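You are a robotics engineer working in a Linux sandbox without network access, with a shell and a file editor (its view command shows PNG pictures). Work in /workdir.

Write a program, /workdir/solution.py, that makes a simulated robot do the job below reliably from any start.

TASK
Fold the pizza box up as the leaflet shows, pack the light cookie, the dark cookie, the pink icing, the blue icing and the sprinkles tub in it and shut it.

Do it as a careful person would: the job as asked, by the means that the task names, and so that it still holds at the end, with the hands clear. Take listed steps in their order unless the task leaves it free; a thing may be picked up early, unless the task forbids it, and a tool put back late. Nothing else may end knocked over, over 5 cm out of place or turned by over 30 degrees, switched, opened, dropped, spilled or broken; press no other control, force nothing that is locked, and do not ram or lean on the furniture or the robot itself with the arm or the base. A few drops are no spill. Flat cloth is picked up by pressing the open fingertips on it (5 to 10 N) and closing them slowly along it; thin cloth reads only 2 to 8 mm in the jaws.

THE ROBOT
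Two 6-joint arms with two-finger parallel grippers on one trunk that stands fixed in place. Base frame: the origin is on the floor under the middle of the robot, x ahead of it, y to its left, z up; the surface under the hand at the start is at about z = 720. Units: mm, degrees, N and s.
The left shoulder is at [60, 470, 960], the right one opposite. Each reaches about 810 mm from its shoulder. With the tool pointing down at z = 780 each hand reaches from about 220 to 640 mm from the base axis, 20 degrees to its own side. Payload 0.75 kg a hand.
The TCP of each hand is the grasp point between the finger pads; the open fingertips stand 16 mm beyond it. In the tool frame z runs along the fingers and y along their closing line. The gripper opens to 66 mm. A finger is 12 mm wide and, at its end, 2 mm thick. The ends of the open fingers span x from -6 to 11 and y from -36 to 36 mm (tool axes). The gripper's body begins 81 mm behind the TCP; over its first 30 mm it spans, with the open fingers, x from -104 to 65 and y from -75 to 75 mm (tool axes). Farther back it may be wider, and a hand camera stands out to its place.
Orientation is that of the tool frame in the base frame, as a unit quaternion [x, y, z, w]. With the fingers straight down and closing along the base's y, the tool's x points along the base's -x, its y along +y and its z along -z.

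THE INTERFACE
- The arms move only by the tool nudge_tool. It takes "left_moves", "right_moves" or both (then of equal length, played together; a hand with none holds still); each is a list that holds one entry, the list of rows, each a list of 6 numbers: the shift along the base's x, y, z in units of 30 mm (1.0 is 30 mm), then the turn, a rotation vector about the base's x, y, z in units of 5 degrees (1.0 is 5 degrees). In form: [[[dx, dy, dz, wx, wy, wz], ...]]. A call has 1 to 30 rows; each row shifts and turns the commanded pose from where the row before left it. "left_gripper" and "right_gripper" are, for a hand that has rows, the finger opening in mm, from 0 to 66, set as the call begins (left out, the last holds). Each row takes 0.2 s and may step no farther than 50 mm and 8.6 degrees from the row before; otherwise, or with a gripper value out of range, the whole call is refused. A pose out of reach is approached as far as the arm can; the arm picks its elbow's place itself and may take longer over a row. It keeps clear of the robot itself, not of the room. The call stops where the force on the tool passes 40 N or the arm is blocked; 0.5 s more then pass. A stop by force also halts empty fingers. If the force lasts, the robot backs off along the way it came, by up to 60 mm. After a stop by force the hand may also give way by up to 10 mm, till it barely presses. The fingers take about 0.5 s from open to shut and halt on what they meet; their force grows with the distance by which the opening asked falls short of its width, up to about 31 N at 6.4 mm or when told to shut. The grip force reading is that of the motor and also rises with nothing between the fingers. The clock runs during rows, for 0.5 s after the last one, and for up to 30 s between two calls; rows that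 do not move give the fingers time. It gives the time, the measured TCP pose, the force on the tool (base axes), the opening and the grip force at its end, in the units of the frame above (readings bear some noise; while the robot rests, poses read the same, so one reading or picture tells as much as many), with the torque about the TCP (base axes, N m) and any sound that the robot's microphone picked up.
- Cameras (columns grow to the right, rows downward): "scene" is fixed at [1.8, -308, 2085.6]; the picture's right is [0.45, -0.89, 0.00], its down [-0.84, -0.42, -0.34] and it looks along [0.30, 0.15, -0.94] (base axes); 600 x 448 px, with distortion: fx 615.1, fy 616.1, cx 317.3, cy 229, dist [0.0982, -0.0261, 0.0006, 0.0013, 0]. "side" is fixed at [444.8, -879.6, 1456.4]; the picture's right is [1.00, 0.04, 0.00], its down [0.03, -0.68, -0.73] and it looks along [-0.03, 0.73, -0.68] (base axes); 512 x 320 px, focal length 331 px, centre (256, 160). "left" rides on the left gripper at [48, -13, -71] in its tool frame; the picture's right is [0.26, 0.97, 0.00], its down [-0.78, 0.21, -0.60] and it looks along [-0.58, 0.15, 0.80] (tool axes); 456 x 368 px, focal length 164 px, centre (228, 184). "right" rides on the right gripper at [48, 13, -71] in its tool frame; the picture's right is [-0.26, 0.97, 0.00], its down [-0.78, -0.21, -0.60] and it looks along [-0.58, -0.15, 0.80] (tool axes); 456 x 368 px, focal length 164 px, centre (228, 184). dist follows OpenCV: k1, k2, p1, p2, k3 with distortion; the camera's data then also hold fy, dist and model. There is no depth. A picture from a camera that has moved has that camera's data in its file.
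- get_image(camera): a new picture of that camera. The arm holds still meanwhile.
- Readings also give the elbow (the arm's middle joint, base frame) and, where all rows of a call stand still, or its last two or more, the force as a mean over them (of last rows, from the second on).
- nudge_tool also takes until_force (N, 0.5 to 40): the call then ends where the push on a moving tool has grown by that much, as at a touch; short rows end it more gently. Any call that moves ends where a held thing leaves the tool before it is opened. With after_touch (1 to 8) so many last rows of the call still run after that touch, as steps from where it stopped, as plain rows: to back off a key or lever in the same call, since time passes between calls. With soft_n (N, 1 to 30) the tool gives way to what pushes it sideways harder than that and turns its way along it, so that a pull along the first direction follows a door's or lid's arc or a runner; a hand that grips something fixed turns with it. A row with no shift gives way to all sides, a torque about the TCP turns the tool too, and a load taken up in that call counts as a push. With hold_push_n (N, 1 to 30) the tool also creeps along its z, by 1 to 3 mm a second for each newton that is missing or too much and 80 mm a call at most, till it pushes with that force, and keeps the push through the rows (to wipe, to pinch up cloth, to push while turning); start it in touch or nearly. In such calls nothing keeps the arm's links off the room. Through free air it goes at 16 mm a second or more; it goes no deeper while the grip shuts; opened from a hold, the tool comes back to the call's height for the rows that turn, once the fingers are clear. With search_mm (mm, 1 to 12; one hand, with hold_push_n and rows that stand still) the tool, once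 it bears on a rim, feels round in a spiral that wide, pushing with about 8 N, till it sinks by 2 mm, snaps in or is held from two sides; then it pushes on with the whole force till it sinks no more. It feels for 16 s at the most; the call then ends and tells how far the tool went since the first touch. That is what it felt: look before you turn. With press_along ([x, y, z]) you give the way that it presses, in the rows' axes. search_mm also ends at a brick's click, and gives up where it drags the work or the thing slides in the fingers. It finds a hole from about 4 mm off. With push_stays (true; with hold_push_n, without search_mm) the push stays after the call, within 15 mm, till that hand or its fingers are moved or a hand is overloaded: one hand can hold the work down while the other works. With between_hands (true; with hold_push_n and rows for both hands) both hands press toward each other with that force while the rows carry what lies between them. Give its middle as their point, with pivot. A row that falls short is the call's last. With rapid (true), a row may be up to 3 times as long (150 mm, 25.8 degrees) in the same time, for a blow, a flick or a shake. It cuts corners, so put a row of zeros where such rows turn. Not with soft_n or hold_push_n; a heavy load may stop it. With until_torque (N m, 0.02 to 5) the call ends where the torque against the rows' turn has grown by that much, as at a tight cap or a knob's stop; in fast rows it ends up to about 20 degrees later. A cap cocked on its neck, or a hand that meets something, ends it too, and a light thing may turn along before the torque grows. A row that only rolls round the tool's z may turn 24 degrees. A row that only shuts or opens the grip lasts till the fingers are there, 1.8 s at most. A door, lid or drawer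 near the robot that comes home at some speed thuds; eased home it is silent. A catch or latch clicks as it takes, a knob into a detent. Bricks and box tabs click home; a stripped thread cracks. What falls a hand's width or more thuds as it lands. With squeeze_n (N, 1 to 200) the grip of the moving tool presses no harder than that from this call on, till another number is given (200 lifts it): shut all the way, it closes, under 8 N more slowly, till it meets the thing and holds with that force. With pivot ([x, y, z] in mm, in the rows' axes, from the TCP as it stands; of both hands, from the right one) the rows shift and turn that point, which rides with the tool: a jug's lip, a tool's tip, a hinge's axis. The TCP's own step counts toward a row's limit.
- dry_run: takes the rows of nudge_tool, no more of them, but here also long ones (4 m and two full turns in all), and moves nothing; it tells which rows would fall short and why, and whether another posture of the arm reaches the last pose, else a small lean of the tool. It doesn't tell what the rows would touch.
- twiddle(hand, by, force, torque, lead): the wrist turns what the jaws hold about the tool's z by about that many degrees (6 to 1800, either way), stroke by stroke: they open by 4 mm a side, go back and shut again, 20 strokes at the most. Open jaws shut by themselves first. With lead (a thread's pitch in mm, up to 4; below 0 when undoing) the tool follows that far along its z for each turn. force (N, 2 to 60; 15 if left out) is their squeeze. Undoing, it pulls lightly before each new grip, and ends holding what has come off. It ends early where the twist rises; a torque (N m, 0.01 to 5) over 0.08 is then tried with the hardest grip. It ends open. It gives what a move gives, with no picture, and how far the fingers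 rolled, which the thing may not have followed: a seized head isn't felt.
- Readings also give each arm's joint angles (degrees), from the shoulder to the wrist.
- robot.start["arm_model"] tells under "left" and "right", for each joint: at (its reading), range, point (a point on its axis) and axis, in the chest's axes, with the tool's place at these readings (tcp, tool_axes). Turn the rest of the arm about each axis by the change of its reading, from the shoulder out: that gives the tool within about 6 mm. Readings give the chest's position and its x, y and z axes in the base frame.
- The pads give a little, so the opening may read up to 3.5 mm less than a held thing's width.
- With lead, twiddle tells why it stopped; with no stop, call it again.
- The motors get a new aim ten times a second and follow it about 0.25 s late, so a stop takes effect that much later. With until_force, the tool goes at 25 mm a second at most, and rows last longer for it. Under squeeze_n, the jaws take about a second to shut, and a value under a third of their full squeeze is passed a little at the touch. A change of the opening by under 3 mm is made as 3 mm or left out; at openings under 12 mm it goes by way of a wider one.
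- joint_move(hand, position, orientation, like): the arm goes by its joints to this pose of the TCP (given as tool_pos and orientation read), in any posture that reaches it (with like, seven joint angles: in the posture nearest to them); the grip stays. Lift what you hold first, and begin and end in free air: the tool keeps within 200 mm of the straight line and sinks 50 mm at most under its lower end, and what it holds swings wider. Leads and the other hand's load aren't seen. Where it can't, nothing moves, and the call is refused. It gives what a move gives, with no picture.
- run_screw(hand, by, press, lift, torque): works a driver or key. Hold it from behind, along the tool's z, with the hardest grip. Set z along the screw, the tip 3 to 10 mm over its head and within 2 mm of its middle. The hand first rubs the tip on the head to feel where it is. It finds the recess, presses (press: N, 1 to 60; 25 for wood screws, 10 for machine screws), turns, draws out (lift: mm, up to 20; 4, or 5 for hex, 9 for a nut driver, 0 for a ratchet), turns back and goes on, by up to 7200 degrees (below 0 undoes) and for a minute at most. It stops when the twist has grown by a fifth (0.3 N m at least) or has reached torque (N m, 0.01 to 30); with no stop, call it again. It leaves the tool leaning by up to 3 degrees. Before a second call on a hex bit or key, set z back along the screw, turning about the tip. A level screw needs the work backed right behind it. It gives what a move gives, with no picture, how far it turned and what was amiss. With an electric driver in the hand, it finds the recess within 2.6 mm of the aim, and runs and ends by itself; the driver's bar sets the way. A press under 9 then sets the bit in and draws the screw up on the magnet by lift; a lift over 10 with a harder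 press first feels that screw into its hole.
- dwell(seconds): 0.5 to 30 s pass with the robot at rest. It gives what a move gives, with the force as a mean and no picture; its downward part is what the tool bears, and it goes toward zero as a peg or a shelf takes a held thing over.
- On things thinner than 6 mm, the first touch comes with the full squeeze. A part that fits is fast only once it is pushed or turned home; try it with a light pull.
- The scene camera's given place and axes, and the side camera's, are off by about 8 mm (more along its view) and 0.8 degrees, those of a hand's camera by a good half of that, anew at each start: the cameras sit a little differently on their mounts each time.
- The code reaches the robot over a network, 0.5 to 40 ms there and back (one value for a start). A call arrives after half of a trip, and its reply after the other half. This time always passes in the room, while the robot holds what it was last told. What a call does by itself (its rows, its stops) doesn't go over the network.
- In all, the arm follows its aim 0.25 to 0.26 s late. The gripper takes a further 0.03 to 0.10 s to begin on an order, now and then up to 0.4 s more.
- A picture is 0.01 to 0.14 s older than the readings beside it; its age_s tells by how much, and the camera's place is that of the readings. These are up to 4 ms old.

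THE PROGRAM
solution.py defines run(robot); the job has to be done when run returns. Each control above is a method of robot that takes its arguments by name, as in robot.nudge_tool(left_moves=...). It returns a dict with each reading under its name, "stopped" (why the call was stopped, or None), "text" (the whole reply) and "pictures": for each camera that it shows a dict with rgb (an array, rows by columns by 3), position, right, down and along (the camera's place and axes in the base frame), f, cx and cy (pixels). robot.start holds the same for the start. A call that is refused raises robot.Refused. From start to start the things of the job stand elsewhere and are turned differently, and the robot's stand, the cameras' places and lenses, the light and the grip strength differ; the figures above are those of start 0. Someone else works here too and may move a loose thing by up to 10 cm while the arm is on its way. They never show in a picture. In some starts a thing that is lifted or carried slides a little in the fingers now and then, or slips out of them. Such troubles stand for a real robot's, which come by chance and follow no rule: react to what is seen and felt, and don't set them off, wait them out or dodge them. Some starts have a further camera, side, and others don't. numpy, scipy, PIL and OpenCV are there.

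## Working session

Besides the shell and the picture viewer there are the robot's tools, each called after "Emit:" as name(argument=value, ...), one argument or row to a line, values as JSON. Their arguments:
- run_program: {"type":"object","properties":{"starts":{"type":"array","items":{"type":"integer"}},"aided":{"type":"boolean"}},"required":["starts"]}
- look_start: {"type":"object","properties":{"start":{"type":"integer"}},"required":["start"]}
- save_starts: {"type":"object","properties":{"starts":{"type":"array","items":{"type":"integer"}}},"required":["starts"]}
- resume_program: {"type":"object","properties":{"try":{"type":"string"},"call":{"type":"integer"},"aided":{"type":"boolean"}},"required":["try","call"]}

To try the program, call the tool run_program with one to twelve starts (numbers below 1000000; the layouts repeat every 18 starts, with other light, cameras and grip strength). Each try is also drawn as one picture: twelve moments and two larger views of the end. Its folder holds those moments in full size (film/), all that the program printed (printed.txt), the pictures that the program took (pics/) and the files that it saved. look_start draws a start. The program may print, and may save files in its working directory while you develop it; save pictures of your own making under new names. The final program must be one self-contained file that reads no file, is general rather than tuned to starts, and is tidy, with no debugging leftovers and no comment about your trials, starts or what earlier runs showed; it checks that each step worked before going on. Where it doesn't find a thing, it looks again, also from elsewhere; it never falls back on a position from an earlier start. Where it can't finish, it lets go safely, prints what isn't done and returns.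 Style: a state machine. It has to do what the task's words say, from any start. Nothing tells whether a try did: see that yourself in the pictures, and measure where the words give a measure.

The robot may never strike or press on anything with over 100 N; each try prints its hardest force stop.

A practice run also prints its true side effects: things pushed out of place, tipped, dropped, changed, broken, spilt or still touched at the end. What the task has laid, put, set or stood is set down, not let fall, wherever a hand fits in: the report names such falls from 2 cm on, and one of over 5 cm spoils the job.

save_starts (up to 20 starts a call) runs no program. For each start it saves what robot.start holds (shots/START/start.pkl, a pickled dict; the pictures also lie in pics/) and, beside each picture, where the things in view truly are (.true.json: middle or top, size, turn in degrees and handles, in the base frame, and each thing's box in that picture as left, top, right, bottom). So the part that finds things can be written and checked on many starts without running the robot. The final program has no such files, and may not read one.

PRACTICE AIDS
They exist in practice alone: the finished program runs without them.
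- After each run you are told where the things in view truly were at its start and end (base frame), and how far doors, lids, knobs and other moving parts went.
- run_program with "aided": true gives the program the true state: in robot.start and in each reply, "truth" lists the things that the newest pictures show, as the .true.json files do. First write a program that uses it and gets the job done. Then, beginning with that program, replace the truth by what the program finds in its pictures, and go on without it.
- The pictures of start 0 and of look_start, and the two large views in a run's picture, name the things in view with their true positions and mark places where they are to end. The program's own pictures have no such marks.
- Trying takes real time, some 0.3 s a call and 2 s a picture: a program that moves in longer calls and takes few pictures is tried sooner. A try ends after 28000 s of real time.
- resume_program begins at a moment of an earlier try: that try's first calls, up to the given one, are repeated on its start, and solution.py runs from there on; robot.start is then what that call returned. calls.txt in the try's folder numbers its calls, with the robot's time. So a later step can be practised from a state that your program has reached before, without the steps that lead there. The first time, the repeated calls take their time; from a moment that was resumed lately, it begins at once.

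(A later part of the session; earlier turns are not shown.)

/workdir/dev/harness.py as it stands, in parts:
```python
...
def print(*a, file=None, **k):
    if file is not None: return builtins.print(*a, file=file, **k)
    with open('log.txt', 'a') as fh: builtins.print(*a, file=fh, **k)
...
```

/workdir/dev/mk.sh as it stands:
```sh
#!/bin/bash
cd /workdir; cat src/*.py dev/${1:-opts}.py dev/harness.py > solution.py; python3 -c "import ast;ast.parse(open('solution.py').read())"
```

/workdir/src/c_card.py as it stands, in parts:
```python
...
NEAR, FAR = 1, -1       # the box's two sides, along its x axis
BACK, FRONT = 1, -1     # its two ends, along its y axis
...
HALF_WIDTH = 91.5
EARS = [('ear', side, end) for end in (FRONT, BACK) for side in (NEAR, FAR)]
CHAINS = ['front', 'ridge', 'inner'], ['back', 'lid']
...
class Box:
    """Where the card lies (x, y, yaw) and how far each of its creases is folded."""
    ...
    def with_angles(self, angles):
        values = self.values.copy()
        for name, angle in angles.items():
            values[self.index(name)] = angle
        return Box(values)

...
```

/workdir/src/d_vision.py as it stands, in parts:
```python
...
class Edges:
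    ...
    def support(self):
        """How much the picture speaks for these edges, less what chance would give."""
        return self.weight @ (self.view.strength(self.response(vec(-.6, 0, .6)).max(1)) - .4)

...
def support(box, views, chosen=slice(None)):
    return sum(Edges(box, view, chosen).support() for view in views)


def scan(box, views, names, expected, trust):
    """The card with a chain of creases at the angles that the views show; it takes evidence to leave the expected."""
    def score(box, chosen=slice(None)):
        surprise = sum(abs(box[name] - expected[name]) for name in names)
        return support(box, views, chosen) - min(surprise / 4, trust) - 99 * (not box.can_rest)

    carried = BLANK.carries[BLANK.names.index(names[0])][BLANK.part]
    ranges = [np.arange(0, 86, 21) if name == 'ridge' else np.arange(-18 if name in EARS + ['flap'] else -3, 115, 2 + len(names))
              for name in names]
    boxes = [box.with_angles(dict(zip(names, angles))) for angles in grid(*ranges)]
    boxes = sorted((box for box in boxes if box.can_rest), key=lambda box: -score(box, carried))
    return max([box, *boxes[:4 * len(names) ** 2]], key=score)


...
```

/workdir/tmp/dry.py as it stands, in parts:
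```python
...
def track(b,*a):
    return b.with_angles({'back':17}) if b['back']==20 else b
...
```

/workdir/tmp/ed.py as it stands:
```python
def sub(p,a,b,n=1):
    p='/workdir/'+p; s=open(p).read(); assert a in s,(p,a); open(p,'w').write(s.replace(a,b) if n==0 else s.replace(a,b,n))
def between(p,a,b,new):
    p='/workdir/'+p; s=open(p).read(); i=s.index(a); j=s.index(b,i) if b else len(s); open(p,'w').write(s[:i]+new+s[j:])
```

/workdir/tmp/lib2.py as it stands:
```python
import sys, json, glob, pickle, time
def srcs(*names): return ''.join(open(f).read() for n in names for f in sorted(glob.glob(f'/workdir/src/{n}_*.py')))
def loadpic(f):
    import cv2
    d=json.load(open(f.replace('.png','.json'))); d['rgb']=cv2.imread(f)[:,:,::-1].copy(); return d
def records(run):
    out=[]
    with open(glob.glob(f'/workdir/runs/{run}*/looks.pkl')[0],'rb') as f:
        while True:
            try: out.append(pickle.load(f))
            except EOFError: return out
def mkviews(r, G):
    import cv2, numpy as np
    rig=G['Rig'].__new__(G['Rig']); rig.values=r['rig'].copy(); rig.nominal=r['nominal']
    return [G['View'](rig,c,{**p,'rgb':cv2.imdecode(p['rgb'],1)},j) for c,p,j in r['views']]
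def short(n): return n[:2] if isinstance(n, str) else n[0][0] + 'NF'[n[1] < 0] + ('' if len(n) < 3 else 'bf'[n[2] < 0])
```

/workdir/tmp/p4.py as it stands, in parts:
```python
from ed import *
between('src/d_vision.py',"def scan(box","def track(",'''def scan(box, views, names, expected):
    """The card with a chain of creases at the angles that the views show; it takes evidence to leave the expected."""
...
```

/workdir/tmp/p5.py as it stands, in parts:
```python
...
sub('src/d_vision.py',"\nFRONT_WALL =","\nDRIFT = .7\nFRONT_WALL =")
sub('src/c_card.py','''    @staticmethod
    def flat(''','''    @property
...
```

```bash
cd /workdir && cat src/g_packing.py src/d_with_things.py
```

```text
# ---------------------------------------------------------------------------------------- packing

GRIP_HEIGHT = 5         # of the fingertips over the floor on which a thing stands


class Packer(Folder):
    """Finds the five things and sets them in the box, with whichever hand reaches."""

    def __init__(self, robot):
        super().__init__(robot)
        self.places, self.taken_at, self.lifted, self.fallen = {}, {}, None, False

    def in_box(self, point, inset):
        return abs((point - self.box.middle) @ self.box.axes)[:2].max() < 80 - inset

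    def in_tray(self, point):
        """How far inside the tray's rim a point is."""
        return cv2.pointPolygonTest(self.tray, tuple(point[:2]), True)

    def on_floor(self, point):
        """The point of the box's floor, the tray or the table that is under this one."""
        return vec(*point[:2], TABLE + (BOX_FLOOR if self.in_box(point, -10) else TRAY_FLOOR * (self.in_tray(point) > 0)))

    def find_things(self):
        """Finds the things in a view of the scene; for what that doesn't show, the hands' cameras look too."""
        view = self.view('scene')
        self.tray = find_tray(view)
        seen = {thing: find_thing(view, thing, *WORKTOP) for thing in THINGS}
        piled = self.pile(view, seen[self.lifted]) if seen.get(self.lifted) is not None else {}
        for arm, target in ((self.left, vec(*self.tray.mean(0), TABLE)), (self.right, self.box.middle),
                            (self.left, vec(300, 100, TABLE)), (self.right, vec(330, -330, TABLE))):
            missing = [thing for thing in THINGS if seen[thing] is None and thing not in piled]
            if not missing:
                break
            with suppress(Unreachable):
                self.travel(arm, arm.easiest(
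                    lambda heading, lean: [gazing(target, turn(heading * Z) @ turn(lean * Y) @ DOWN, 300)],
                    grid((0, 40, -40), (0, -20)))[1][0])
                view = self.view(arm.hand)
                seen.update({thing: find_thing(view, thing, *WORKTOP) for thing in missing})
                self.park(arm)
        for thing in THINGS:
            if seen[thing] is None and thing not in piled:
                raise Trouble(f'the {thing.name} is not to be seen')
        self.places = {thing: piled[thing] if thing in piled else self.on_floor(seen[thing]) for thing in THINGS}

    def pile(self, view, place):
        """If the thing last lifted lies on others: their places, and its own at the height at which they prop it."""
        top, level = self.lifted, self.on_floor(place)[2]
        for _ in range(2):
            beyond = {thing: np.linalg.norm((place - self.places[thing])[:2]) - thing.radius for thing in THINGS if thing != top}
            under = [thing for thing in beyond if beyond[thing] < top.radius - 6]
            if not under:
                return {}
            height = level + max(thing.height * top.radius / (top.radius + max(beyond[thing], 0)) for thing in under)
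            place = place + (view.eye - place) * (height - place[2]) / (view.eye[2] - place[2])
        return {top: place, **{thing: self.places[thing] for thing in under}}

    def gap_around(self, thing, point):
        """How much room the thing would have at this point from the other things."""
        return min(np.linalg.norm((point - place)[:2]) - other.radius - thing.radius
                   for other, place in self.places.items() if other != thing)

    def packed(self, thing):
        return self.in_box(self.places[thing], thing.radius - 2) and self.gap_around(thing, self.places[thing]) > -8

    def slot(self, thing):
        """The thing's own place in the box; if another thing lies there, the roomiest place."""
        own = self.box.at(*thing.slot, BOX_FLOOR)
        others = [self.box.at(*xy, BOX_FLOOR) for xy in grid(*[np.linspace(-1, 1, 21) * (72 - thing.radius)] * 2)]
        return own if self.gap_around(thing, own) > 4 else max(others, key=lambda place: self.gap_around(thing, place))

    def free_spots(self, thing):
        """Free places on the tray and the table, those first that lie best for both hands."""
        card = self.box.points()[:, :2]
        spots = [self.on_floor(vec(*xy, 0)) for xy in grid(np.arange(325, 521, 15), np.arange(-130, 131, 15))]
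        spots = [spot for spot in spots if abs(self.in_tray(spot)) > thing.radius + 16 and self.gap_around(thing, spot) > 20
                 and np.linalg.norm(card - spot[:2], axis=1).min() > thing.radius + 25 and not self.in_box(spot, -20)]
        return sorted(spots, key=lambda spot: max(np.linalg.norm(spot - shoulder) for shoulder in SHOULDER.values()))

    def stance(self, arm, thing, point, tilt, headings, gap):
        """The best heading for a hand that comes down round the thing at this point, so tilted and so far open."""
        def plan(heading):
            return [(point + z * Z, turn(heading * Z) @ turn(tilt * Y) @ DOWN) for z in (0, 65)]

        def clear(poses):
            tip, R = poses[0]
            ends, back = tip + np.outer(FLIPS, R[:, 1]) * (gap / 2 + 2), np.arange(0, 61, 10)
            apart = (ends[:, None] - np.outer(back, R[:, 2]))[:, :, None] - card
            apart[..., 2] = np.maximum(apart[..., 2], 0)
            return (self.body_room(poses[0]) > 8
                    and min(self.gap_around(thing, end) for end in ends) + thing.radius > 8
                    and (np.linalg.norm(apart, axis=3).min(2) > 5 + back / 5).all())

        card = self.box.points()
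        (heading,), poses = arm.easiest(plan, grid(headings), clear, 0)
        return heading, poses

    def route(self, arm, thing, start, goal):
        """The hand's orientations for taking a thing and for setting it down; it tilts only as far as its reach asks."""
        best, least = None, 0
        for tilt in (0, -14, 14, -26, 26, -35):
            with suppress(Unreachable):
                heading, taking = self.stance(arm, thing, start, tilt, np.arange(0, 360, 15), 66)
                _, setting = self.stance(arm, thing, goal, tilt, heading + np.arange(-90, 91, 15), 2 * thing.radius + 9)
                ease = min(map(arm.margin, taking + setting + between(taking[1], setting[1], 8)))
                if ease > least:
                    best, least = (taking[0][1], setting[0][1]), ease + 2 if ease < 9 else np.inf
        if best is None:
            raise Unreachable(f'the {arm.hand} hand cannot move the {thing.name}')
        return best

    def pack(self, thing):
        """Sets a thing in the box; where neither hand reaches both, one hand first brings it within the other's reach."""
        start, slot = self.places[thing], self.slot(thing)
        self.fallen = False
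        for arm in (self.left, self.right):
            with suppress(Unreachable):
                return self.transfer(arm, thing, slot, *self.route(arm, thing, start, slot))
        for spot in self.free_spots(thing)[:18:3]:
            with suppress(Unreachable):
                self.route(self.right, thing, spot, slot)
                return self.transfer(self.left, thing, spot, *self.route(self.left, thing, start, spot))
        raise Unreachable(f'neither hand can bring the {thing.name} to the box')

    def take_thing(self, arm, thing, R):
        """Centres the open hand over a thing by its camera, feels for the floor and grips it gently."""
        place = self.places[thing]
        self.approach(arm, (place + 55 * Z, R), 66)
        for _ in range(4):
            arm.settle()
            seen = find_thing(self.view(arm.hand), thing, place[:2], (23, 23), place[2] - TABLE, BY_EITHER)
            if seen is None or np.linalg.norm(seen - place) > 20:
                raise Trouble(f'the {thing.name} has been moved')
            place, off = seen, np.linalg.norm((seen - arm.pose[0])[:2])
            arm.line((place + (thing.height + 12) * Z, R))
            if off < 2 and arm.pose[0][2] < place[2] + 45:
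                break
        arm.settle()
        ground = self.on_floor(place)
        arm.line((ground + 8 * Z, R), step=10)
        arm.line((ground - 3 * Z, R), step=4)
        floor = arm.pose[0][2] - ground[2]
        if floor > 10:
            raise Trouble(f'a finger has met the {thing.name}')
        arm.line((place + (floor + GRIP_HEIGHT) * Z, R))
        arm.grip(0, rows=8, squeeze=thing.squeeze)
        if not thing.narrowest < arm.gap < 2 * thing.radius + 6:
            raise Trouble(f'the fingers missed the {thing.name}')
        return floor

    def transfer(self, arm, thing, goal, taking, setting):
        """Carries a thing to a goal, no higher than the other things and the box's walls ask, and sets it down."""
        floor = self.take_thing(arm, thing, taking)
        self.lifted = thing
        start = self.taken_at[arm] = arm.aim
        end, card = goal + (floor + GRIP_HEIGHT) * Z, self.box.points()
        way = []
        for point, R in between(start, (end, setting), int(np.linalg.norm(end - start[0]) / 18) + 8):
            beside = np.maximum(np.linalg.norm((card - point)[:, :2], axis=1) - thing.radius - 14, 0)
            way.append((point + max(32, (card[:, 2] - TABLE + 8 - beside).max()) * Z, R))
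        try:
            arm.line(way[0], step=12)
            arm.follow(way)
            arm.settle()
            arm.line((end - 2 * Z, setting), step=10)
        except Slipped:
            del self.taken_at[arm]
            self.fallen = True
            raise
        arm.grip(2 * thing.radius + 9, rows=3)
        del self.taken_at[arm]
        arm.line((goal + 75 * Z, setting), step=15)
        self.park(arm)

    def put_back(self, arm):
        """Sets what the hand still holds down where it was taken."""
        if arm in self.taken_at:
            pose = self.taken_at.pop(arm)
            arm.line((vec(*arm.aim[0][:2], TABLE + 70), arm.aim[1]))
            arm.line(shifted(pose, 60 * Z))
            arm.line(pose, step=12)


# ---------------------------------------------------------------------------------------- shutting

TUCK = (-124, 100), (-110, 94), (-97, 86), (-88, 81), (-81, 78)    # y and z of the fingertips that turn the flap in
SHUT, AJAR = {'back': 87, 'lid': 89, 'flap': 90}, {'back': 30, 'lid': 38, 'flap': 60}


class Shutter(Packer):
    """The right hand swings the lid over from behind; the left holds the box and then tucks the flap in."""

    def __init__(self, robot):
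        super().__init__(robot)
        self.pressed = False

    def things_show(self):
        view = self.view('scene')
        return any(find_thing(view, thing, self.box.middle[:2], (70, 70), BOX_FLOOR, BY_BOTH) is not None for thing in THINGS)

    def on_lid(self, back, lid, out, off=0):
        """A point of the lid's outer face with its two creases at these angles."""
        return self.box.with_angles({'back': back}).crease('lid').at(out, -HALF_THICKNESS - off, lid)

    def from_behind(self, pitch, roll=0):
        """The orientation of a hand that points to the box's front and so steeply down."""
        return tool_axes(-self.box.axes[:, 0], -self.box.crease('back').ray(pitch)) @ turn(roll * Z)

    def from_front(self, y, z, pitch, heading, flip):
        """The pose of shut fingers that point into the box over its front wall."""
        pointing = self.box.axes @ turn(heading * Z) @ vec(0, *cos_sin(-pitch))
        return self.box.at(0, y, z), tool_axes(flip * self.box.axes[:, 1], pointing)

    def lid_swing(self):
        """The poses in which the fingers get behind the lid and push it two thirds shut."""
        def pose(back, lid, out, off=0):
            pitch = np.interp(back + lid, (90, 180), (40, 75))
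            R = self.from_behind(pitch)
            return self.on_lid(back, lid, out, off) - np.interp(back + lid - pitch, (80, 100), (5.5, -5.5)) * R[:, 0], R

        back, lid = self.box['back'], min(self.box['lid'], 56)
        return ([pose(back, lid, 225 - 2 * lid, 25 + max(lid, 0)), pose(back, lid, 160 - lid, 25)]
                + [pose(back + k * (90 - back), lid, 160 - lid, max(18 - 36 * k, 0)) for k in np.linspace(0, 1, 15)]
                + [pose(90, angle, 160 - angle) for angle in np.linspace(lid, 58, 16)])

    def lid_hold(self, roll):
        """The poses in which the fingers slide to the lid's hinge and spread there."""
        def pose(share, gap=0):
            lid, out, pitch = vec(58, 102, 63) + share * vec(2, -34, 7)
            return (self.on_lid(90, lid, out) - (gap / 2 + 5.5 - 4.5 * share) * self.from_behind(pitch)[:, 0],
                    self.from_behind(pitch, share * roll))

        return [pose(share) for share in np.linspace(0, 1, 16)], {gap: pose(1, gap) for gap in (15, 30, 45, 60)}

    def shut_lid(self):
        left, right = self.left, self.right

        def flat(lid, roll):
            return self.on_lid(89, lid + 1, 37), self.from_behind(lid, roll)

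        def left_plan(*style):
            return [self.from_front(y, z, *style) for y, z in ((-92, 95), (-92, 50), (-140, 100), *TUCK, (-84, 68))]

        _, (above, pin, clear, *tuck, low) = left.easiest(left_plan, grid((48, 54), (12, 25), FLIPS))
        outside, *swing = self.lid_swing()
        (roll,), _ = right.easiest(lambda roll: [outside, *swing, flat(61, roll), flat(90, roll)], [(90,), (-90,)])
        slide_back, spread = self.lid_hold(roll)
        self.approach(left, above, 0)
        left.line(pin, step=15)
        left.press(-10 * Z)
        self.approach(right, outside, 30)
        self.expect(SHUT, AJAR)
        self.pressed = False
        right.line(swing[0])
        right.follow(swing[1:])
        right.grip(0)
        right.follow(slide_back, push=-2 * Z)
        for gap, pose in spread.items():
            right.line(pose, gap=gap)
        right.line(flat(61, roll), swing=3)
        right.press(-12 * Z)
        left.shift(3 * Z, push=0 * Z)
        left.line(shifted(drawn_back(left.aim, 15), -15 * self.box.axes[:, 1]))
        left.line(clear)
        left.line(tuck[0])
        right.line(flat(70, roll), swing=3)
        left.follow(tuck[1:])
        right.line(flat(75, roll), swing=3)
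        left.line(low, step=6)
        right.line(flat(80, roll), swing=3)
        left.line(shifted(drawn_back(left.aim, 50), -20 * self.box.axes[:, 1]), push=0 * Z)
        right.line(flat(90, roll), swing=2)
        right.hold(SET_TIME)
        right.shift(70 * Z, push=0 * Z)
        self.park(left)

    def press_lid(self):
        """Presses the lid's front edge down flush."""
        arm = self.right

        def plan(heading, lean):
            return [(self.box.at(0, -68, z), turn(heading * Z) @ turn(lean * Y) @ DOWN) for z in (105, 50)]

        _, (above, on) = arm.easiest(plan, grid((0, 45), (0, -15, -30)))
        self.approach(arm, above, 0)
        self.expect({'back': 88, 'lid': 93})
        arm.line(on, step=8)
        arm.press(-10 * Z)
        arm.hold(SET_TIME)
        arm.line(above, push=0 * Z)
        self.pressed = True


# ---------------------------------------------------------------------------------------- seeing the things
# A colour is the logarithms of red to green, of blue to green and of brightness, against the table's grey.

Thing = namedtuple('Thing', 'name colour slot radius height narrowest seen_at squeeze')
COOKIE, TUB = (27, 16, 46, 13, 4), (21, 23, 18, 24, 6)
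THINGS = [Thing('light cookie', (.21, -.43, .05), (36, 40), *COOKIE),
          Thing('dark cookie', (.29, -.12, -.86), (36, -36), *COOKIE),
          Thing('pink icing', (.39, .19, -.05), (-47, 52), *TUB),
          Thing('blue icing', (-.5, .25, .05), (-29, 2), *TUB),
          Thing('sprinkles tub', (.12, -.85, .25), (-47, -48), *TUB)]
TEAL = (-.8, .02, -.3)
PALETTE = [thing.colour for thing in THINGS] + [TEAL, (-.45, .02, -.2), (0, 0, .2), (.03, -.04, -.5), (0, 0, -1.3)]
TRAY_FLOOR, BOX_FLOOR = 4, 3
WORKTOP = vec(440, -100), vec(235, 440)      # middle and half size of the region where things are sought
BY_COLOUR, BY_EITHER, BY_BOTH = (.25, .5), (1, .7), (1, 1.25)   # the outline's weight beside the colour, the least score


def coloured(view, colour):
    """Where in the picture this colour, from washed out to deep, is the nearest of the palette."""
    red, green, blue = np.moveaxis(np.log(view.rgb + 12.), 2, 0)
    seen = np.dstack([red - green, blue - green, green])
    grey = (np.hypot(red - green, blue - green) < .25) & (green > np.median(green))
    seen -= np.median(seen[grey], 0) if grey.any() else 0

    def miss(entries):
        return np.min([(((seen - entry) * (1, 1.3, .25)) ** 2).sum(2) for entry in entries], 0)

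    shades = [vec(*colour) * (depth, depth, 1) + (0, 0, .4 * (1 - depth)) for depth in (.6, .8, 1, 1.5)]
    return (miss(shades) < np.minimum(miss(set(PALETTE) - {colour}), .4)).astype(np.float32)


def cells(middle, half, height):
    """The places of a map's cells, a millimetre apart, at this height."""
    xs, ys = (np.arange(m - h, m + h + 1) for m, h in zip(middle, half))
    return np.dstack(np.meshgrid(xs, ys, [TABLE + height], indexing='ij'))


def find_thing(view, thing, middle, half, floor=TRAY_FLOOR, demand=BY_COLOUR):
    """Where a thing stands, as the place that most looks like a disc of its size and colour; None if there is none."""
    places = cells(middle, np.add(half, 40), floor + thing.seen_at)
    pixels, (x, y) = view.project(places), np.mgrid[-40:41, -40:41]
    beyond = np.hypot(x, y) - (thing.radius - 2)
    disc, ring = np.clip(.5 - beyond / 6, 0, 1), (beyond > 5) & (beyond < 12)
    tint = cv2.filter2D(view.read(coloured(view, thing.colour), pixels), -1, disc / disc.sum() - ring / ring.sum())
    along_x, along_y = np.gradient(cv2.GaussianBlur(view.read(np.log(view.rgb + 30.), pixels), (0, 0), 1), axis=(0, 1))
    edges = ((along_x + 1j * along_y) ** 2).sum(2)
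    edges /= abs(edges) + .001
    rim = np.exp(2j * np.arctan2(y, x) - (beyond - .5) ** 2 / 5)
    outline = sum(cv2.filter2D(part(edges), -1, part(rim)) for part in (np.real, np.imag)) / abs(rim).sum()
    weight, least = demand
    score = (tint + weight * outline)[40:-40, 40:-40]
    best = places[40:-40, 40:-40].reshape(-1, 3)[score.argmax()]
    return vec(*best[:2], TABLE + floor) if score.max() > least else None


def find_tray(view):
    """The tray's corners."""
    places = cells(*WORKTOP, 8)
    shown = view.read(coloured(view, TEAL), view.project(places))
    patches = cv2.findContours(cv2.morphologyEx((shown > .5).astype(np.uint8), cv2.MORPH_OPEN, np.ones((7, 7))),
                               cv2.RETR_EXTERNAL, cv2.CHAIN_APPROX_SIMPLE)[0]
    patches = [patch for patch in patches if cv2.contourArea(patch) > 1000]
    if not patches:
        raise Trouble('the tray is not to be seen')
    return (cv2.boxPoints(cv2.minAreaRect(np.concatenate(patches)))[:, ::-1] + places[0, 0, :2]).astype(np.float32)
```

```bash
cd /workdir && cat src/a_geometry.py src/b_arm.py
```

```text
"""Fold a pizza box from its flat blank, pack five things from the tray into it and shut it.

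The robot first calibrates its arms and cameras on the flat blank. From then on a hinged model of
the card is fitted to the pictures after every action, and a state machine picks the next action
from what it sees. Units are mm, degrees, N and s.
"""
from collections import Counter, namedtuple
from contextlib import suppress

import cv2
import numpy as np
from scipy.spatial.transform import Rotation


# ---------------------------------------------------------------------------------------- geometry

X, Y, Z = np.eye(3)
TABLE = 720.
DOWN = np.diag([-1., 1., -1.])


class Trouble(Exception):
    """An action went otherwise than planned."""


class Unreachable(Trouble):
    """An action can't be done with the work where it lies."""


class Slipped(Trouble):
    """What the fingers held has left them."""


def vec(*values):
    return np.array(values, float)


def unit(v):
    return v / np.linalg.norm(v, axis=-1, keepdims=True)


def cos_sin(angle):
    return np.cos(np.radians(angle)), np.sin(np.radians(angle))


def turn(v):
    """The rotation matrix of a rotation vector."""
    return cv2.Rodrigues(np.radians(v))[0]


def turn_of(R):
    """The rotation vector of a rotation matrix."""
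    return np.degrees(Rotation.from_matrix(R).as_rotvec())


def tool_axes(closing, pointing):
    """The orientation of a hand whose fingers point and close along these directions."""
    z = unit(pointing)
    y = unit(closing - z * (closing @ z))
    return np.c_[np.cross(y, z), y, z]


def slide(direction):
    """The twist of a shift by one millimetre."""
    return np.r_[direction, 0, 0, 0]


def spin(axis, point):
    """The twist of a turn by one degree about an axis through a point."""
    return np.radians(np.r_[np.cross(point, axis), axis])


def freedoms(R, point):
    """The six twists along and about the axes of a frame."""
    return [slide(axis) for axis in R.T] + [spin(axis, point) for axis in R.T]


# ---------------------------------------------------------------------------------------- the arms
# A pose is (the point between the fingertips, the tool's axes). An arm's fault is the errors of its
# six joints' zeros, then the shift and the turn of its foot.

SHOULDER = {'left': vec(60, 470, 960), 'right': vec(60, -470, 960)}
JOINT_SIGN = {'left': vec(-1, 1, 1, -1, 1, -1), 'right': np.ones(6)}
UPPER_ARM, FOREARM, HAND = vec(59.62, 0, 299.98), 300., 199.8
TIP = vec(4, 0, 16)
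FAULTLESS = np.zeros(12)
FLANGE = np.array([[0, 0, 1], [0, 1, 0], [-1, 0, 0.]])
LOWEST, HIGHEST = vec(-170, -100, 5, -170, 12, -172), vec(170, 67, 170, 170, 123, 172)
HULL = vec((0, 33, 0, 20), (0, -33, 0, 20), (-4, 70, -106, 22), (-4, -70, -106, 22), (-94, 0, -111, 35),
           (51, 0, -101, 32), (-4, 0, -146, 45), (-4, 0, -216, 40))     # balls round the hand: x, y, z, radius
HEADROOM = {'left': 20, 'right': -14}               # of the hand's body over the table; the left works over the tray
SAG = vec(0, .15, .13, .45, .45, 0)                 # degrees per N m of gravity
GIVE = vec(.35, .1, .11, .35, .5, 2.)               # degrees per N m of push
FRICTION = vec(.18, .45, .55, .22, .3, .25)         # degrees by which a moving joint trails


def links(hand, q, fault=FAULTLESS):
    """The pose at these joint readings, a point on each joint's axis, and the axes."""
    q, shoulder = q + fault[:6], SHOULDER[hand] + fault[6:9]
    waist = turn(fault[9:]) @ turn(q[0] * Z)
    upper = waist @ turn(q[1] * Y)
    fore = upper @ turn((q[2] - 90) * Y)
    rolled = fore @ turn(q[3] * X)
    flange = rolled @ turn(q[4] * Y) @ turn(q[5] * X)
    elbow = shoulder + upper @ UPPER_ARM
    wrist = elbow + FOREARM * fore[:, 0]
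    R = flange @ FLANGE
    return ((wrist + R @ (TIP + HAND * Z), R), np.array([shoulder] * 2 + [elbow] + [wrist] * 3),
            np.array([waist[:, 2], upper[:, 1], fore[:, 1], fore[:, 0], rolled[:, 1], flange[:, 0]]))


def joints_for(hand, pose, fault):
    """The joint readings that give a pose, or None where it is out of reach."""
    foot = turn(fault[9:]).T
    R = foot @ pose[1]
    wrist = foot @ (pose[0] - SHOULDER[hand] - fault[6:9]) - R @ (TIP + HAND * Z)
    out, span, upper = np.hypot(*wrist[:2]), np.linalg.norm(wrist), np.linalg.norm(UPPER_ARM)
    if not 100 < span < upper + FOREARM:
        return None
    rise = np.arctan2(wrist[2], out) + np.arccos((upper ** 2 + span ** 2 - FOREARM ** 2) / (2 * upper * span))
    waist, shoulder, pitch = np.degrees([np.arctan2(wrist[1], wrist[0]), np.arctan2(UPPER_ARM[2], UPPER_ARM[0]) - rise,
                                         np.arctan2(upper * np.sin(rise) - wrist[2], out - upper * np.cos(rise))])
    M = (turn(waist * Z) @ turn(pitch * Y)).T @ R @ FLANGE.T
    bends = np.arctan2(M[1, 0], -M[2, 0]), np.arccos(np.clip(M[0, 0], -1, 1)), np.arctan2(M[0, 1], M[0, 2])
    return vec(waist, shoulder, pitch + 90 - shoulder, *np.degrees(bends)) - fault[:6]


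def weight_torques(hand, q):
    """What the arm's own weight puts on each joint, in N m."""
    (_, R), points, axes = links(hand, q)
    shoulder, elbow, wrist = points[1:4]
    masses = ((.8, .3 * shoulder + .7 * elbow), (.8, .65 * elbow + .35 * wrist), (.32, .15 * elbow + .85 * wrist),
              (.41, wrist + 50 * R[:, 2]), (.45, wrist + 110 * R[:, 2] - 12 * R[:, 0]))
    torques = np.zeros(6)
    for last, (mass, centre) in enumerate(masses, 2):
        torques[:last] += (np.cross(centre - points[:last], -9.81e-3 * mass * Z) * axes[:last]).sum(1)
    return torques


def hull(pose):
    """The middles of the balls that enclose the hand."""
    return pose[0] + HULL[:, :3] @ pose[1].T


def shifted(pose, shift):
    return pose[0] + shift, pose[1]


def drawn_back(pose, distance):
    """The pose moved back along the fingers."""
    return shifted(pose, -distance * pose[1][:, 2])


def blend(first, last, share):
    """The pose that lies this share of the way between two."""
    return first[0] + share * (last[0] - first[0]), turn(share * turn_of(last[1] @ first[1].T)) @ first[1]


def between(first, last, count):
    return [blend(first, last, share) for share in np.linspace(0, 1, count)]


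class Arm:
    """Moves one hand, making up for its joints' zero errors, their sag and their friction."""

    def __init__(self, robot, hand, fault):
        self.robot, self.hand, self.fault, self.reading = robot, hand, fault, robot.start
        self.longer, self.clicks = 0., 0
        self.resume()

    def resume(self):
        """Takes the arm's measured posture as its aim."""
        self.q, self.way, self.trim, self.push = self.joints, np.zeros(6), np.zeros(6), np.zeros(3)
        self.command = links(self.hand, self.feed())[0]

    @property
    def joints(self):
        return np.delete(self.reading[self.hand + '_joint angles'], 2) * JOINT_SIGN[self.hand]

    @property
    def gap(self):
        return self.reading[self.hand + '_finger_gap']

    @property
    def pose(self):
        return self.pose_at(self.joints)

    @property
    def aim(self):
        return self.pose_at(self.q)

    def pose_at(self, q):
        return drawn_back(links(self.hand, q, self.fault)[0], -self.longer)

    def joints_at(self, pose):
        return joints_for(self.hand, drawn_back(pose, self.longer), self.fault)

    def margin(self, pose):
        """How far a pose is from the joints' limits and from the robot's frame; below 0 it can't be had."""
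        q = self.joints_at(pose)
        if q is None:
            return -99.
        x, y, z = hull(pose).T
        too_low = TABLE + HEADROOM[self.hand] - (z - HULL[:, 3])[2:].min()
        if too_low > 0:
            return -too_low / 2
        beam = np.hypot(np.maximum(x - 150, 0), np.maximum(z - 833, 0)) - 30
        pedestal = np.hypot(x - 60, y - SHOULDER[self.hand][1]) - 110
        trunk = np.hypot(np.maximum(x - 120, 0), np.maximum(abs(y) - 80, 0)) - 30
        return min((q - LOWEST).min(), (HIGHEST - q).min(), (np.array([beam, pedestal, trunk]) - HULL[:, 3]).min() / 2)

    def easiest(self, plan, styles, allowed=lambda poses: True, least=1, enough=22):
        """The style for which the arm best reaches all the poses of plan(*style), and those poses."""
        best = None
        for style in styles:
            poses = plan(*style)
            if all(self.margin(pose) > least for pose in poses) and allowed(poses):
                best, least = (style, poses), min(map(self.margin, poses))
                if least > enough:
                    break
        if best is None:
            raise Unreachable(f'the {self.hand} hand finds no way to reach the work')
        return best

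    def solve(self, pose):
        if self.margin(pose) < -3:
            raise Trouble(f'the {self.hand} hand cannot reach {pose[0].round()}')
        return self.joints_at(pose)

    def feed(self):
        """The joint angles to ask for so that the arm comes to rest at its aim, with its push."""
        (tip, _), points, axes = links(self.hand, self.q)
        weight = weight_torques(self.hand, self.q)
        friction = FRICTION + vec(0, .085 * abs(weight[1]), 0, 0, 0, 0)
        push = np.cross(axes, tip - points) @ self.push / 1000
        return self.q - SAG * weight + friction * self.way + GIVE * push + self.trim

    def note(self, reading):
        self.reading = reading
        self.clicks += sum(line.count('click') for line in reading['text'].splitlines() if line.startswith('heard'))
        if reading['stopped']:
            self.resume()
            if 'left the tool' in reading['stopped']:
                raise Slipped(f'the {self.hand} hand has lost its hold')
            raise Trouble(f'the {self.hand} hand was stopped')

    def jump(self, pose):
        """Goes through free air by the joints."""
        q = self.solve(pose)
        self.q, self.way, self.trim, self.push = q, np.sign(q - self.joints), np.zeros(6), np.zeros(3)
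        asked = self.feed()
        tip, R = self.command = links(self.hand, asked)[0]
        self.note(self.robot.joint_move(
            hand=self.hand, position=(tip - R @ TIP).tolist(), orientation=Rotation.from_matrix(R).as_quat().tolist(),
            like=np.insert(asked * JOINT_SIGN[self.hand], 2, 0).tolist()))

    def rows(self):
        """The rows that lead from the last command to the present aim."""
        (tip, R), (last_tip, last_R) = links(self.hand, self.feed())[0], self.command
        shift, swing = tip - last_tip - (R - last_R) @ TIP, turn_of(R @ last_R.T)
        count = int(max(np.linalg.norm(shift) / 49, np.linalg.norm(swing) / 8.5)) + 1
        self.command = tip, R
        return [(np.r_[shift / 30, swing / 5] / count).tolist()] * count

    def send(self, rows, gap=None, squeeze=200):
        grip = {} if gap is None else {self.hand + '_gripper': float(gap), 'squeeze_n': squeeze}
        for k in range(0, len(rows), 30):
            self.note(self.robot.nudge_tool(**{self.hand + '_moves': [rows[k:k + 30]]}, **grip))

    def follow(self, poses, push=None, gap=None):
        """Goes through the poses, while its push (N, a vector) changes evenly to the one given."""
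        postures = [self.solve(pose) for pose in poses]
        pushes = np.linspace(self.push, self.push if push is None else push, len(poses) + 1)[1:]
        rows = []
        for q, self.push in zip(postures, pushes):
            self.q, self.way = q, np.clip(self.way + (q - self.q) / .05, -1, 1)
            rows += self.rows()
        self.send(rows, gap)

    def line(self, pose, step=25, swing=6, **more):
        """Goes straight to a pose and slows down at the end."""
        here = self.aim
        count = int(max(np.linalg.norm(pose[0] - here[0]) / step, np.linalg.norm(turn_of(pose[1] @ here[1].T)) / swing)) + 1
        shares = np.r_[1:count, count - .35, count - .08, count] / count if count > 1 else [1]
        self.follow([blend(here, pose, share) for share in shares], **more)

    def shift(self, shift, **more):
        self.line(shifted(self.aim, shift), **more)

    def press(self, push):
        self.follow([self.aim], push)

    def bear(self, push):
        """Keeps up a push by following the work as it yields."""
        way, pose, sunk = unit(push), self.aim, 0.
        for _ in range(2):
            self.follow([shifted(pose, sunk * way)], push)
            sunk = np.clip(sunk + (self.pose[0] - self.aim[0]) @ way, 0, 9)

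    def grip(self, gap, rows=2, squeeze=200):
        self.send([[0.] * 6] * rows, gap, squeeze)

    def hold(self, seconds):
        self.note(self.robot.dwell(seconds=seconds))

    def settle(self):
        """Works off what the joints still lack of their aim."""
        for _ in range(3):
            miss = self.q - self.joints
            off = abs(miss) > .12 * vec(1, 1, 1, 2, 2, 4)
            if not off.any():
                return
            self.trim += np.where(off & (np.sign(miss) == np.sign(self.way)), .8 * miss, 0)
            self.way = np.where(off, np.sign(miss), self.way)
            self.send(self.rows())
```

```bash
cd /workdir/tmp && cat > e100.py <<'E'
from ed import *
sub('src/c_card.py',"EARS = [","SIDES = [('side', NEAR), ('side', FAR)]\nEARS = [")
sub('src/d_vision.py','''def scan(box, views''','''def possible_angles(name, step):
    """The angles at which a crease may rest."""
    if name == 'ridge':
        return np.arange(0, 86, 21)
    return np.arange(-18 if name in EARS + ['flap'] else -3, 91 if name in SIDES else 115, step)


def scan(box, views''')
between('src/d_vision.py',"    ranges = [np.arange(0, 86, 21)","    boxes = [box.with_angles","    ranges = [possible_angles(name, 2 + len(names)) for name in names]\n")
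E
python3 e100.py && cat > s4.py <<'E'
from lib2 import *
exec(srcs('a','b','c','d'))
np.set_printoptions(suppress=True,precision=1,linewidth=200)
for run in sys.argv[1:]:
    for r in records(run):
        if r['kind']=='look' and ('ear',NEAR,FRONT) in r['names'] and ('side',NEAR) in r['names']:
            V=mkviews(r,globals()); V=V[-1:]+V[:-1]
            b=max((track(Box(g),V,r['names'],99) for g in (r['expected'],Box(r['expected']).with_angles({('side',NEAR):83,('ear',NEAR,FRONT):0,('ear',NEAR,BACK):0}).values)),key=lambda b:support(b,V))
            print(run,r['calls'],[(short(n),round(Box(r['truth'])[n]),round(Box(r['got'])[n]),round(b[n])) for n in r['names']])
E
python3 s4.py 099_start22 099_start35 099_start124 099_start108 099_start113 099_start119; cd ..; python3 tmp/dry.py | tail -5; cat tmp/dry.py | head -30
```

```text
099_start22 217 [('sN', 84, 95, 85), ('eNf', -1, -1, -1), ('eNb', -1, 1, 0)]
099_start35 203 [('sN', 85, 96, 84), ('eNf', -6, -8, -6), ('eNb', -5, -6, -5)]
099_start124 206 [('sN', 84, 83, 83), ('eNf', -1, 0, 0), ('eNb', -1, 0, 0)]
099_start124 225 [('sN', 84, 84, 84), ('eNf', -1, 0, 0), ('eNb', -1, -1, -1)]
099_start124 269 [('sN', 86, 85, 85), ('eNf', -7, -6, -6), ('eNb', -8, -7, -7)]
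099_start108 188 [('sN', 86, 85, 85), ('eNf', -8, -6, -6), ('eNb', -8, -7, -6)]
099_start108 275 [('sN', 87, 86, 86), ('eNf', -10, -8, -8), ('eNb', -10, -10, -10)]
099_start113 262 [('sN', 86, 87, 87), ('eNf', -7, -7, -7), ('eNb', -8, -6, -6)]
099_start119 194 [('sN', 86, 86, 86), ('eNf', -7, -6, -6), ('eNb', -7, -6, -6)]
15 -106 move_b[405, -331] m26 z71 x558; start_[1] m10 z17 x536; lift_s[1] m17 z12 x504; lift_s[1] m19 z16 x501; stand_[1] m12 z-0 x555; start_[-1] m6 z18 x654; lift_s[-1] m19 z16 x613; lift_s[-1] m20 z16 x609; stand_[-1] m19 z-2 x616; move_b[412, -385] m29 z90 x596; fold_e[1, -1] m15 z94 x478; fold_e[-1, -1] m24 z95 x585; fold_e[1, 1] m15 z94 x499; fold_e[-1, 1] m28 z95 x615; tip_ov[-1] m19 z9 x469; raise_[] m13 z1 x504; roll_f[] m23 z28 x547; lock_f[] m25 z81 x531; level_[] m31 z99 x529; tip_ov[1] m21 z7 x523; move_b[365, -231] m29 z90 x596; fold_w[-1] m10 z17 x553; move_b[405, -227] m21 z90 x588; fold_w[1] m12 z12 x534; move_b[402, -223] m21 z90 x588; fold_f[] m5 z17 x590; packR t14 m11 z55 x529; packR t0 m16 z70 x529; packR t26 m11 z37 x556; packR t14 m16 z55 x529; packR t26 m9 z37 x563; shut_l[] m9 z-8 x549; press_[] m31 z99 x523; -> done 450 {('start_side', 'U', '1'): 1, ('move_box', 'U', '[ 405. -331.  16'): 1, ('fold_flap', 'U', ''): 1}
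"""Kinematic dry run: no physics, the card does what is expected."""
from lib2 import *
exec(''.join(open(f).read() for f in sorted(glob.glob('/workdir/src/*.py'))))
np.set_printoptions(suppress=True,precision=0,linewidth=200)
start=pickle.load(open('/workdir/shots/13/start.pkl','rb'))
class R0: start=start; Refused=KeyError
ST=dict(m=99,low=99,calls=0,x=0); W={}
def track_(s):
    ST['m']=min(ST['m'],s.margin(s.aim)); ST['low']=min(ST['low'],(hull(s.aim)[2:,2]-HULL[2:,3]).min()-TABLE); ST['x']=max(ST['x'],(hull(s.aim)[:,0]+HULL[:,3]).max())
Arm.joints=property(lambda s:s.__dict__.get('q',np.delete(start[s.hand+'_joint angles'],2)*JOINT_SIGN[s.hand]))
Arm.gap=property(lambda s:s.__dict__.get('g',66))
def send(s,rows,gap=None,squeeze=200):
    ST['calls']+=1; s.clicks+=1
    if gap is not None: s.g={4:52.,6:40.}.get(squeeze) or (gap+8 if squeeze==12 and gap else s.g if gap==0 and 20<s.gap<43 and s.gap!=30 and s.gap!=34 and s.gap!=40 else {0:2.}.get(gap,gap))
def jump(s,pose): s.q=s.solve(pose); s.command=links(s.hand,s.feed())[0]; ST['calls']+=1; track_(s)
_rows=Arm.rows
def rows(s): track_(s); return _rows(s)
Arm.send=send; Arm.jump=jump; Arm.hold=lambda s,t:None; Arm.rows=rows
Bench.view=lambda s,c:None; agreement=lambda *a:1.; support=lambda b,v:-abs(b.values-W['job'].box.values).sum()
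Job.things_show=lambda s:False
find_thing=lambda v,t,m,h,floor=4,d=0:vec(*W[t.name][:2],TABLE+floor); find_tray=lambda v:W['tray']
_tr=Job.transfer
def tr(s,arm,thing,goal,a,b):
    _tr(s,arm,thing,goal,a,b); W[thing.name]=goal; ST['note']=f"{arm.hand[0].upper()}{'' if s.in_box(goal,0) else goal[:2]} t{np.degrees(np.arccos(-a[2,2])):.0f}"
Job.transfer=tr
def track(b,*a):
    return b.with_angles({'back':17}) if b['back']==20 else b
L=pickle.load(open('/workdir/tmp/layouts.pkl','rb'))
FOLDED={**{e:88 for e in EARS},('side',1):89,('side',-1):89,'front':90,'ridge':82,'inner':97,'back':18,'lid':-2,('wing',1):90,('wing',-1):90,'flap':68}
def dry(st,place=None,state='sides',angles={},loud=True,fault=0):
```

```bash
cd /workdir && dev/mk.sh
```

```text
(no output)
```

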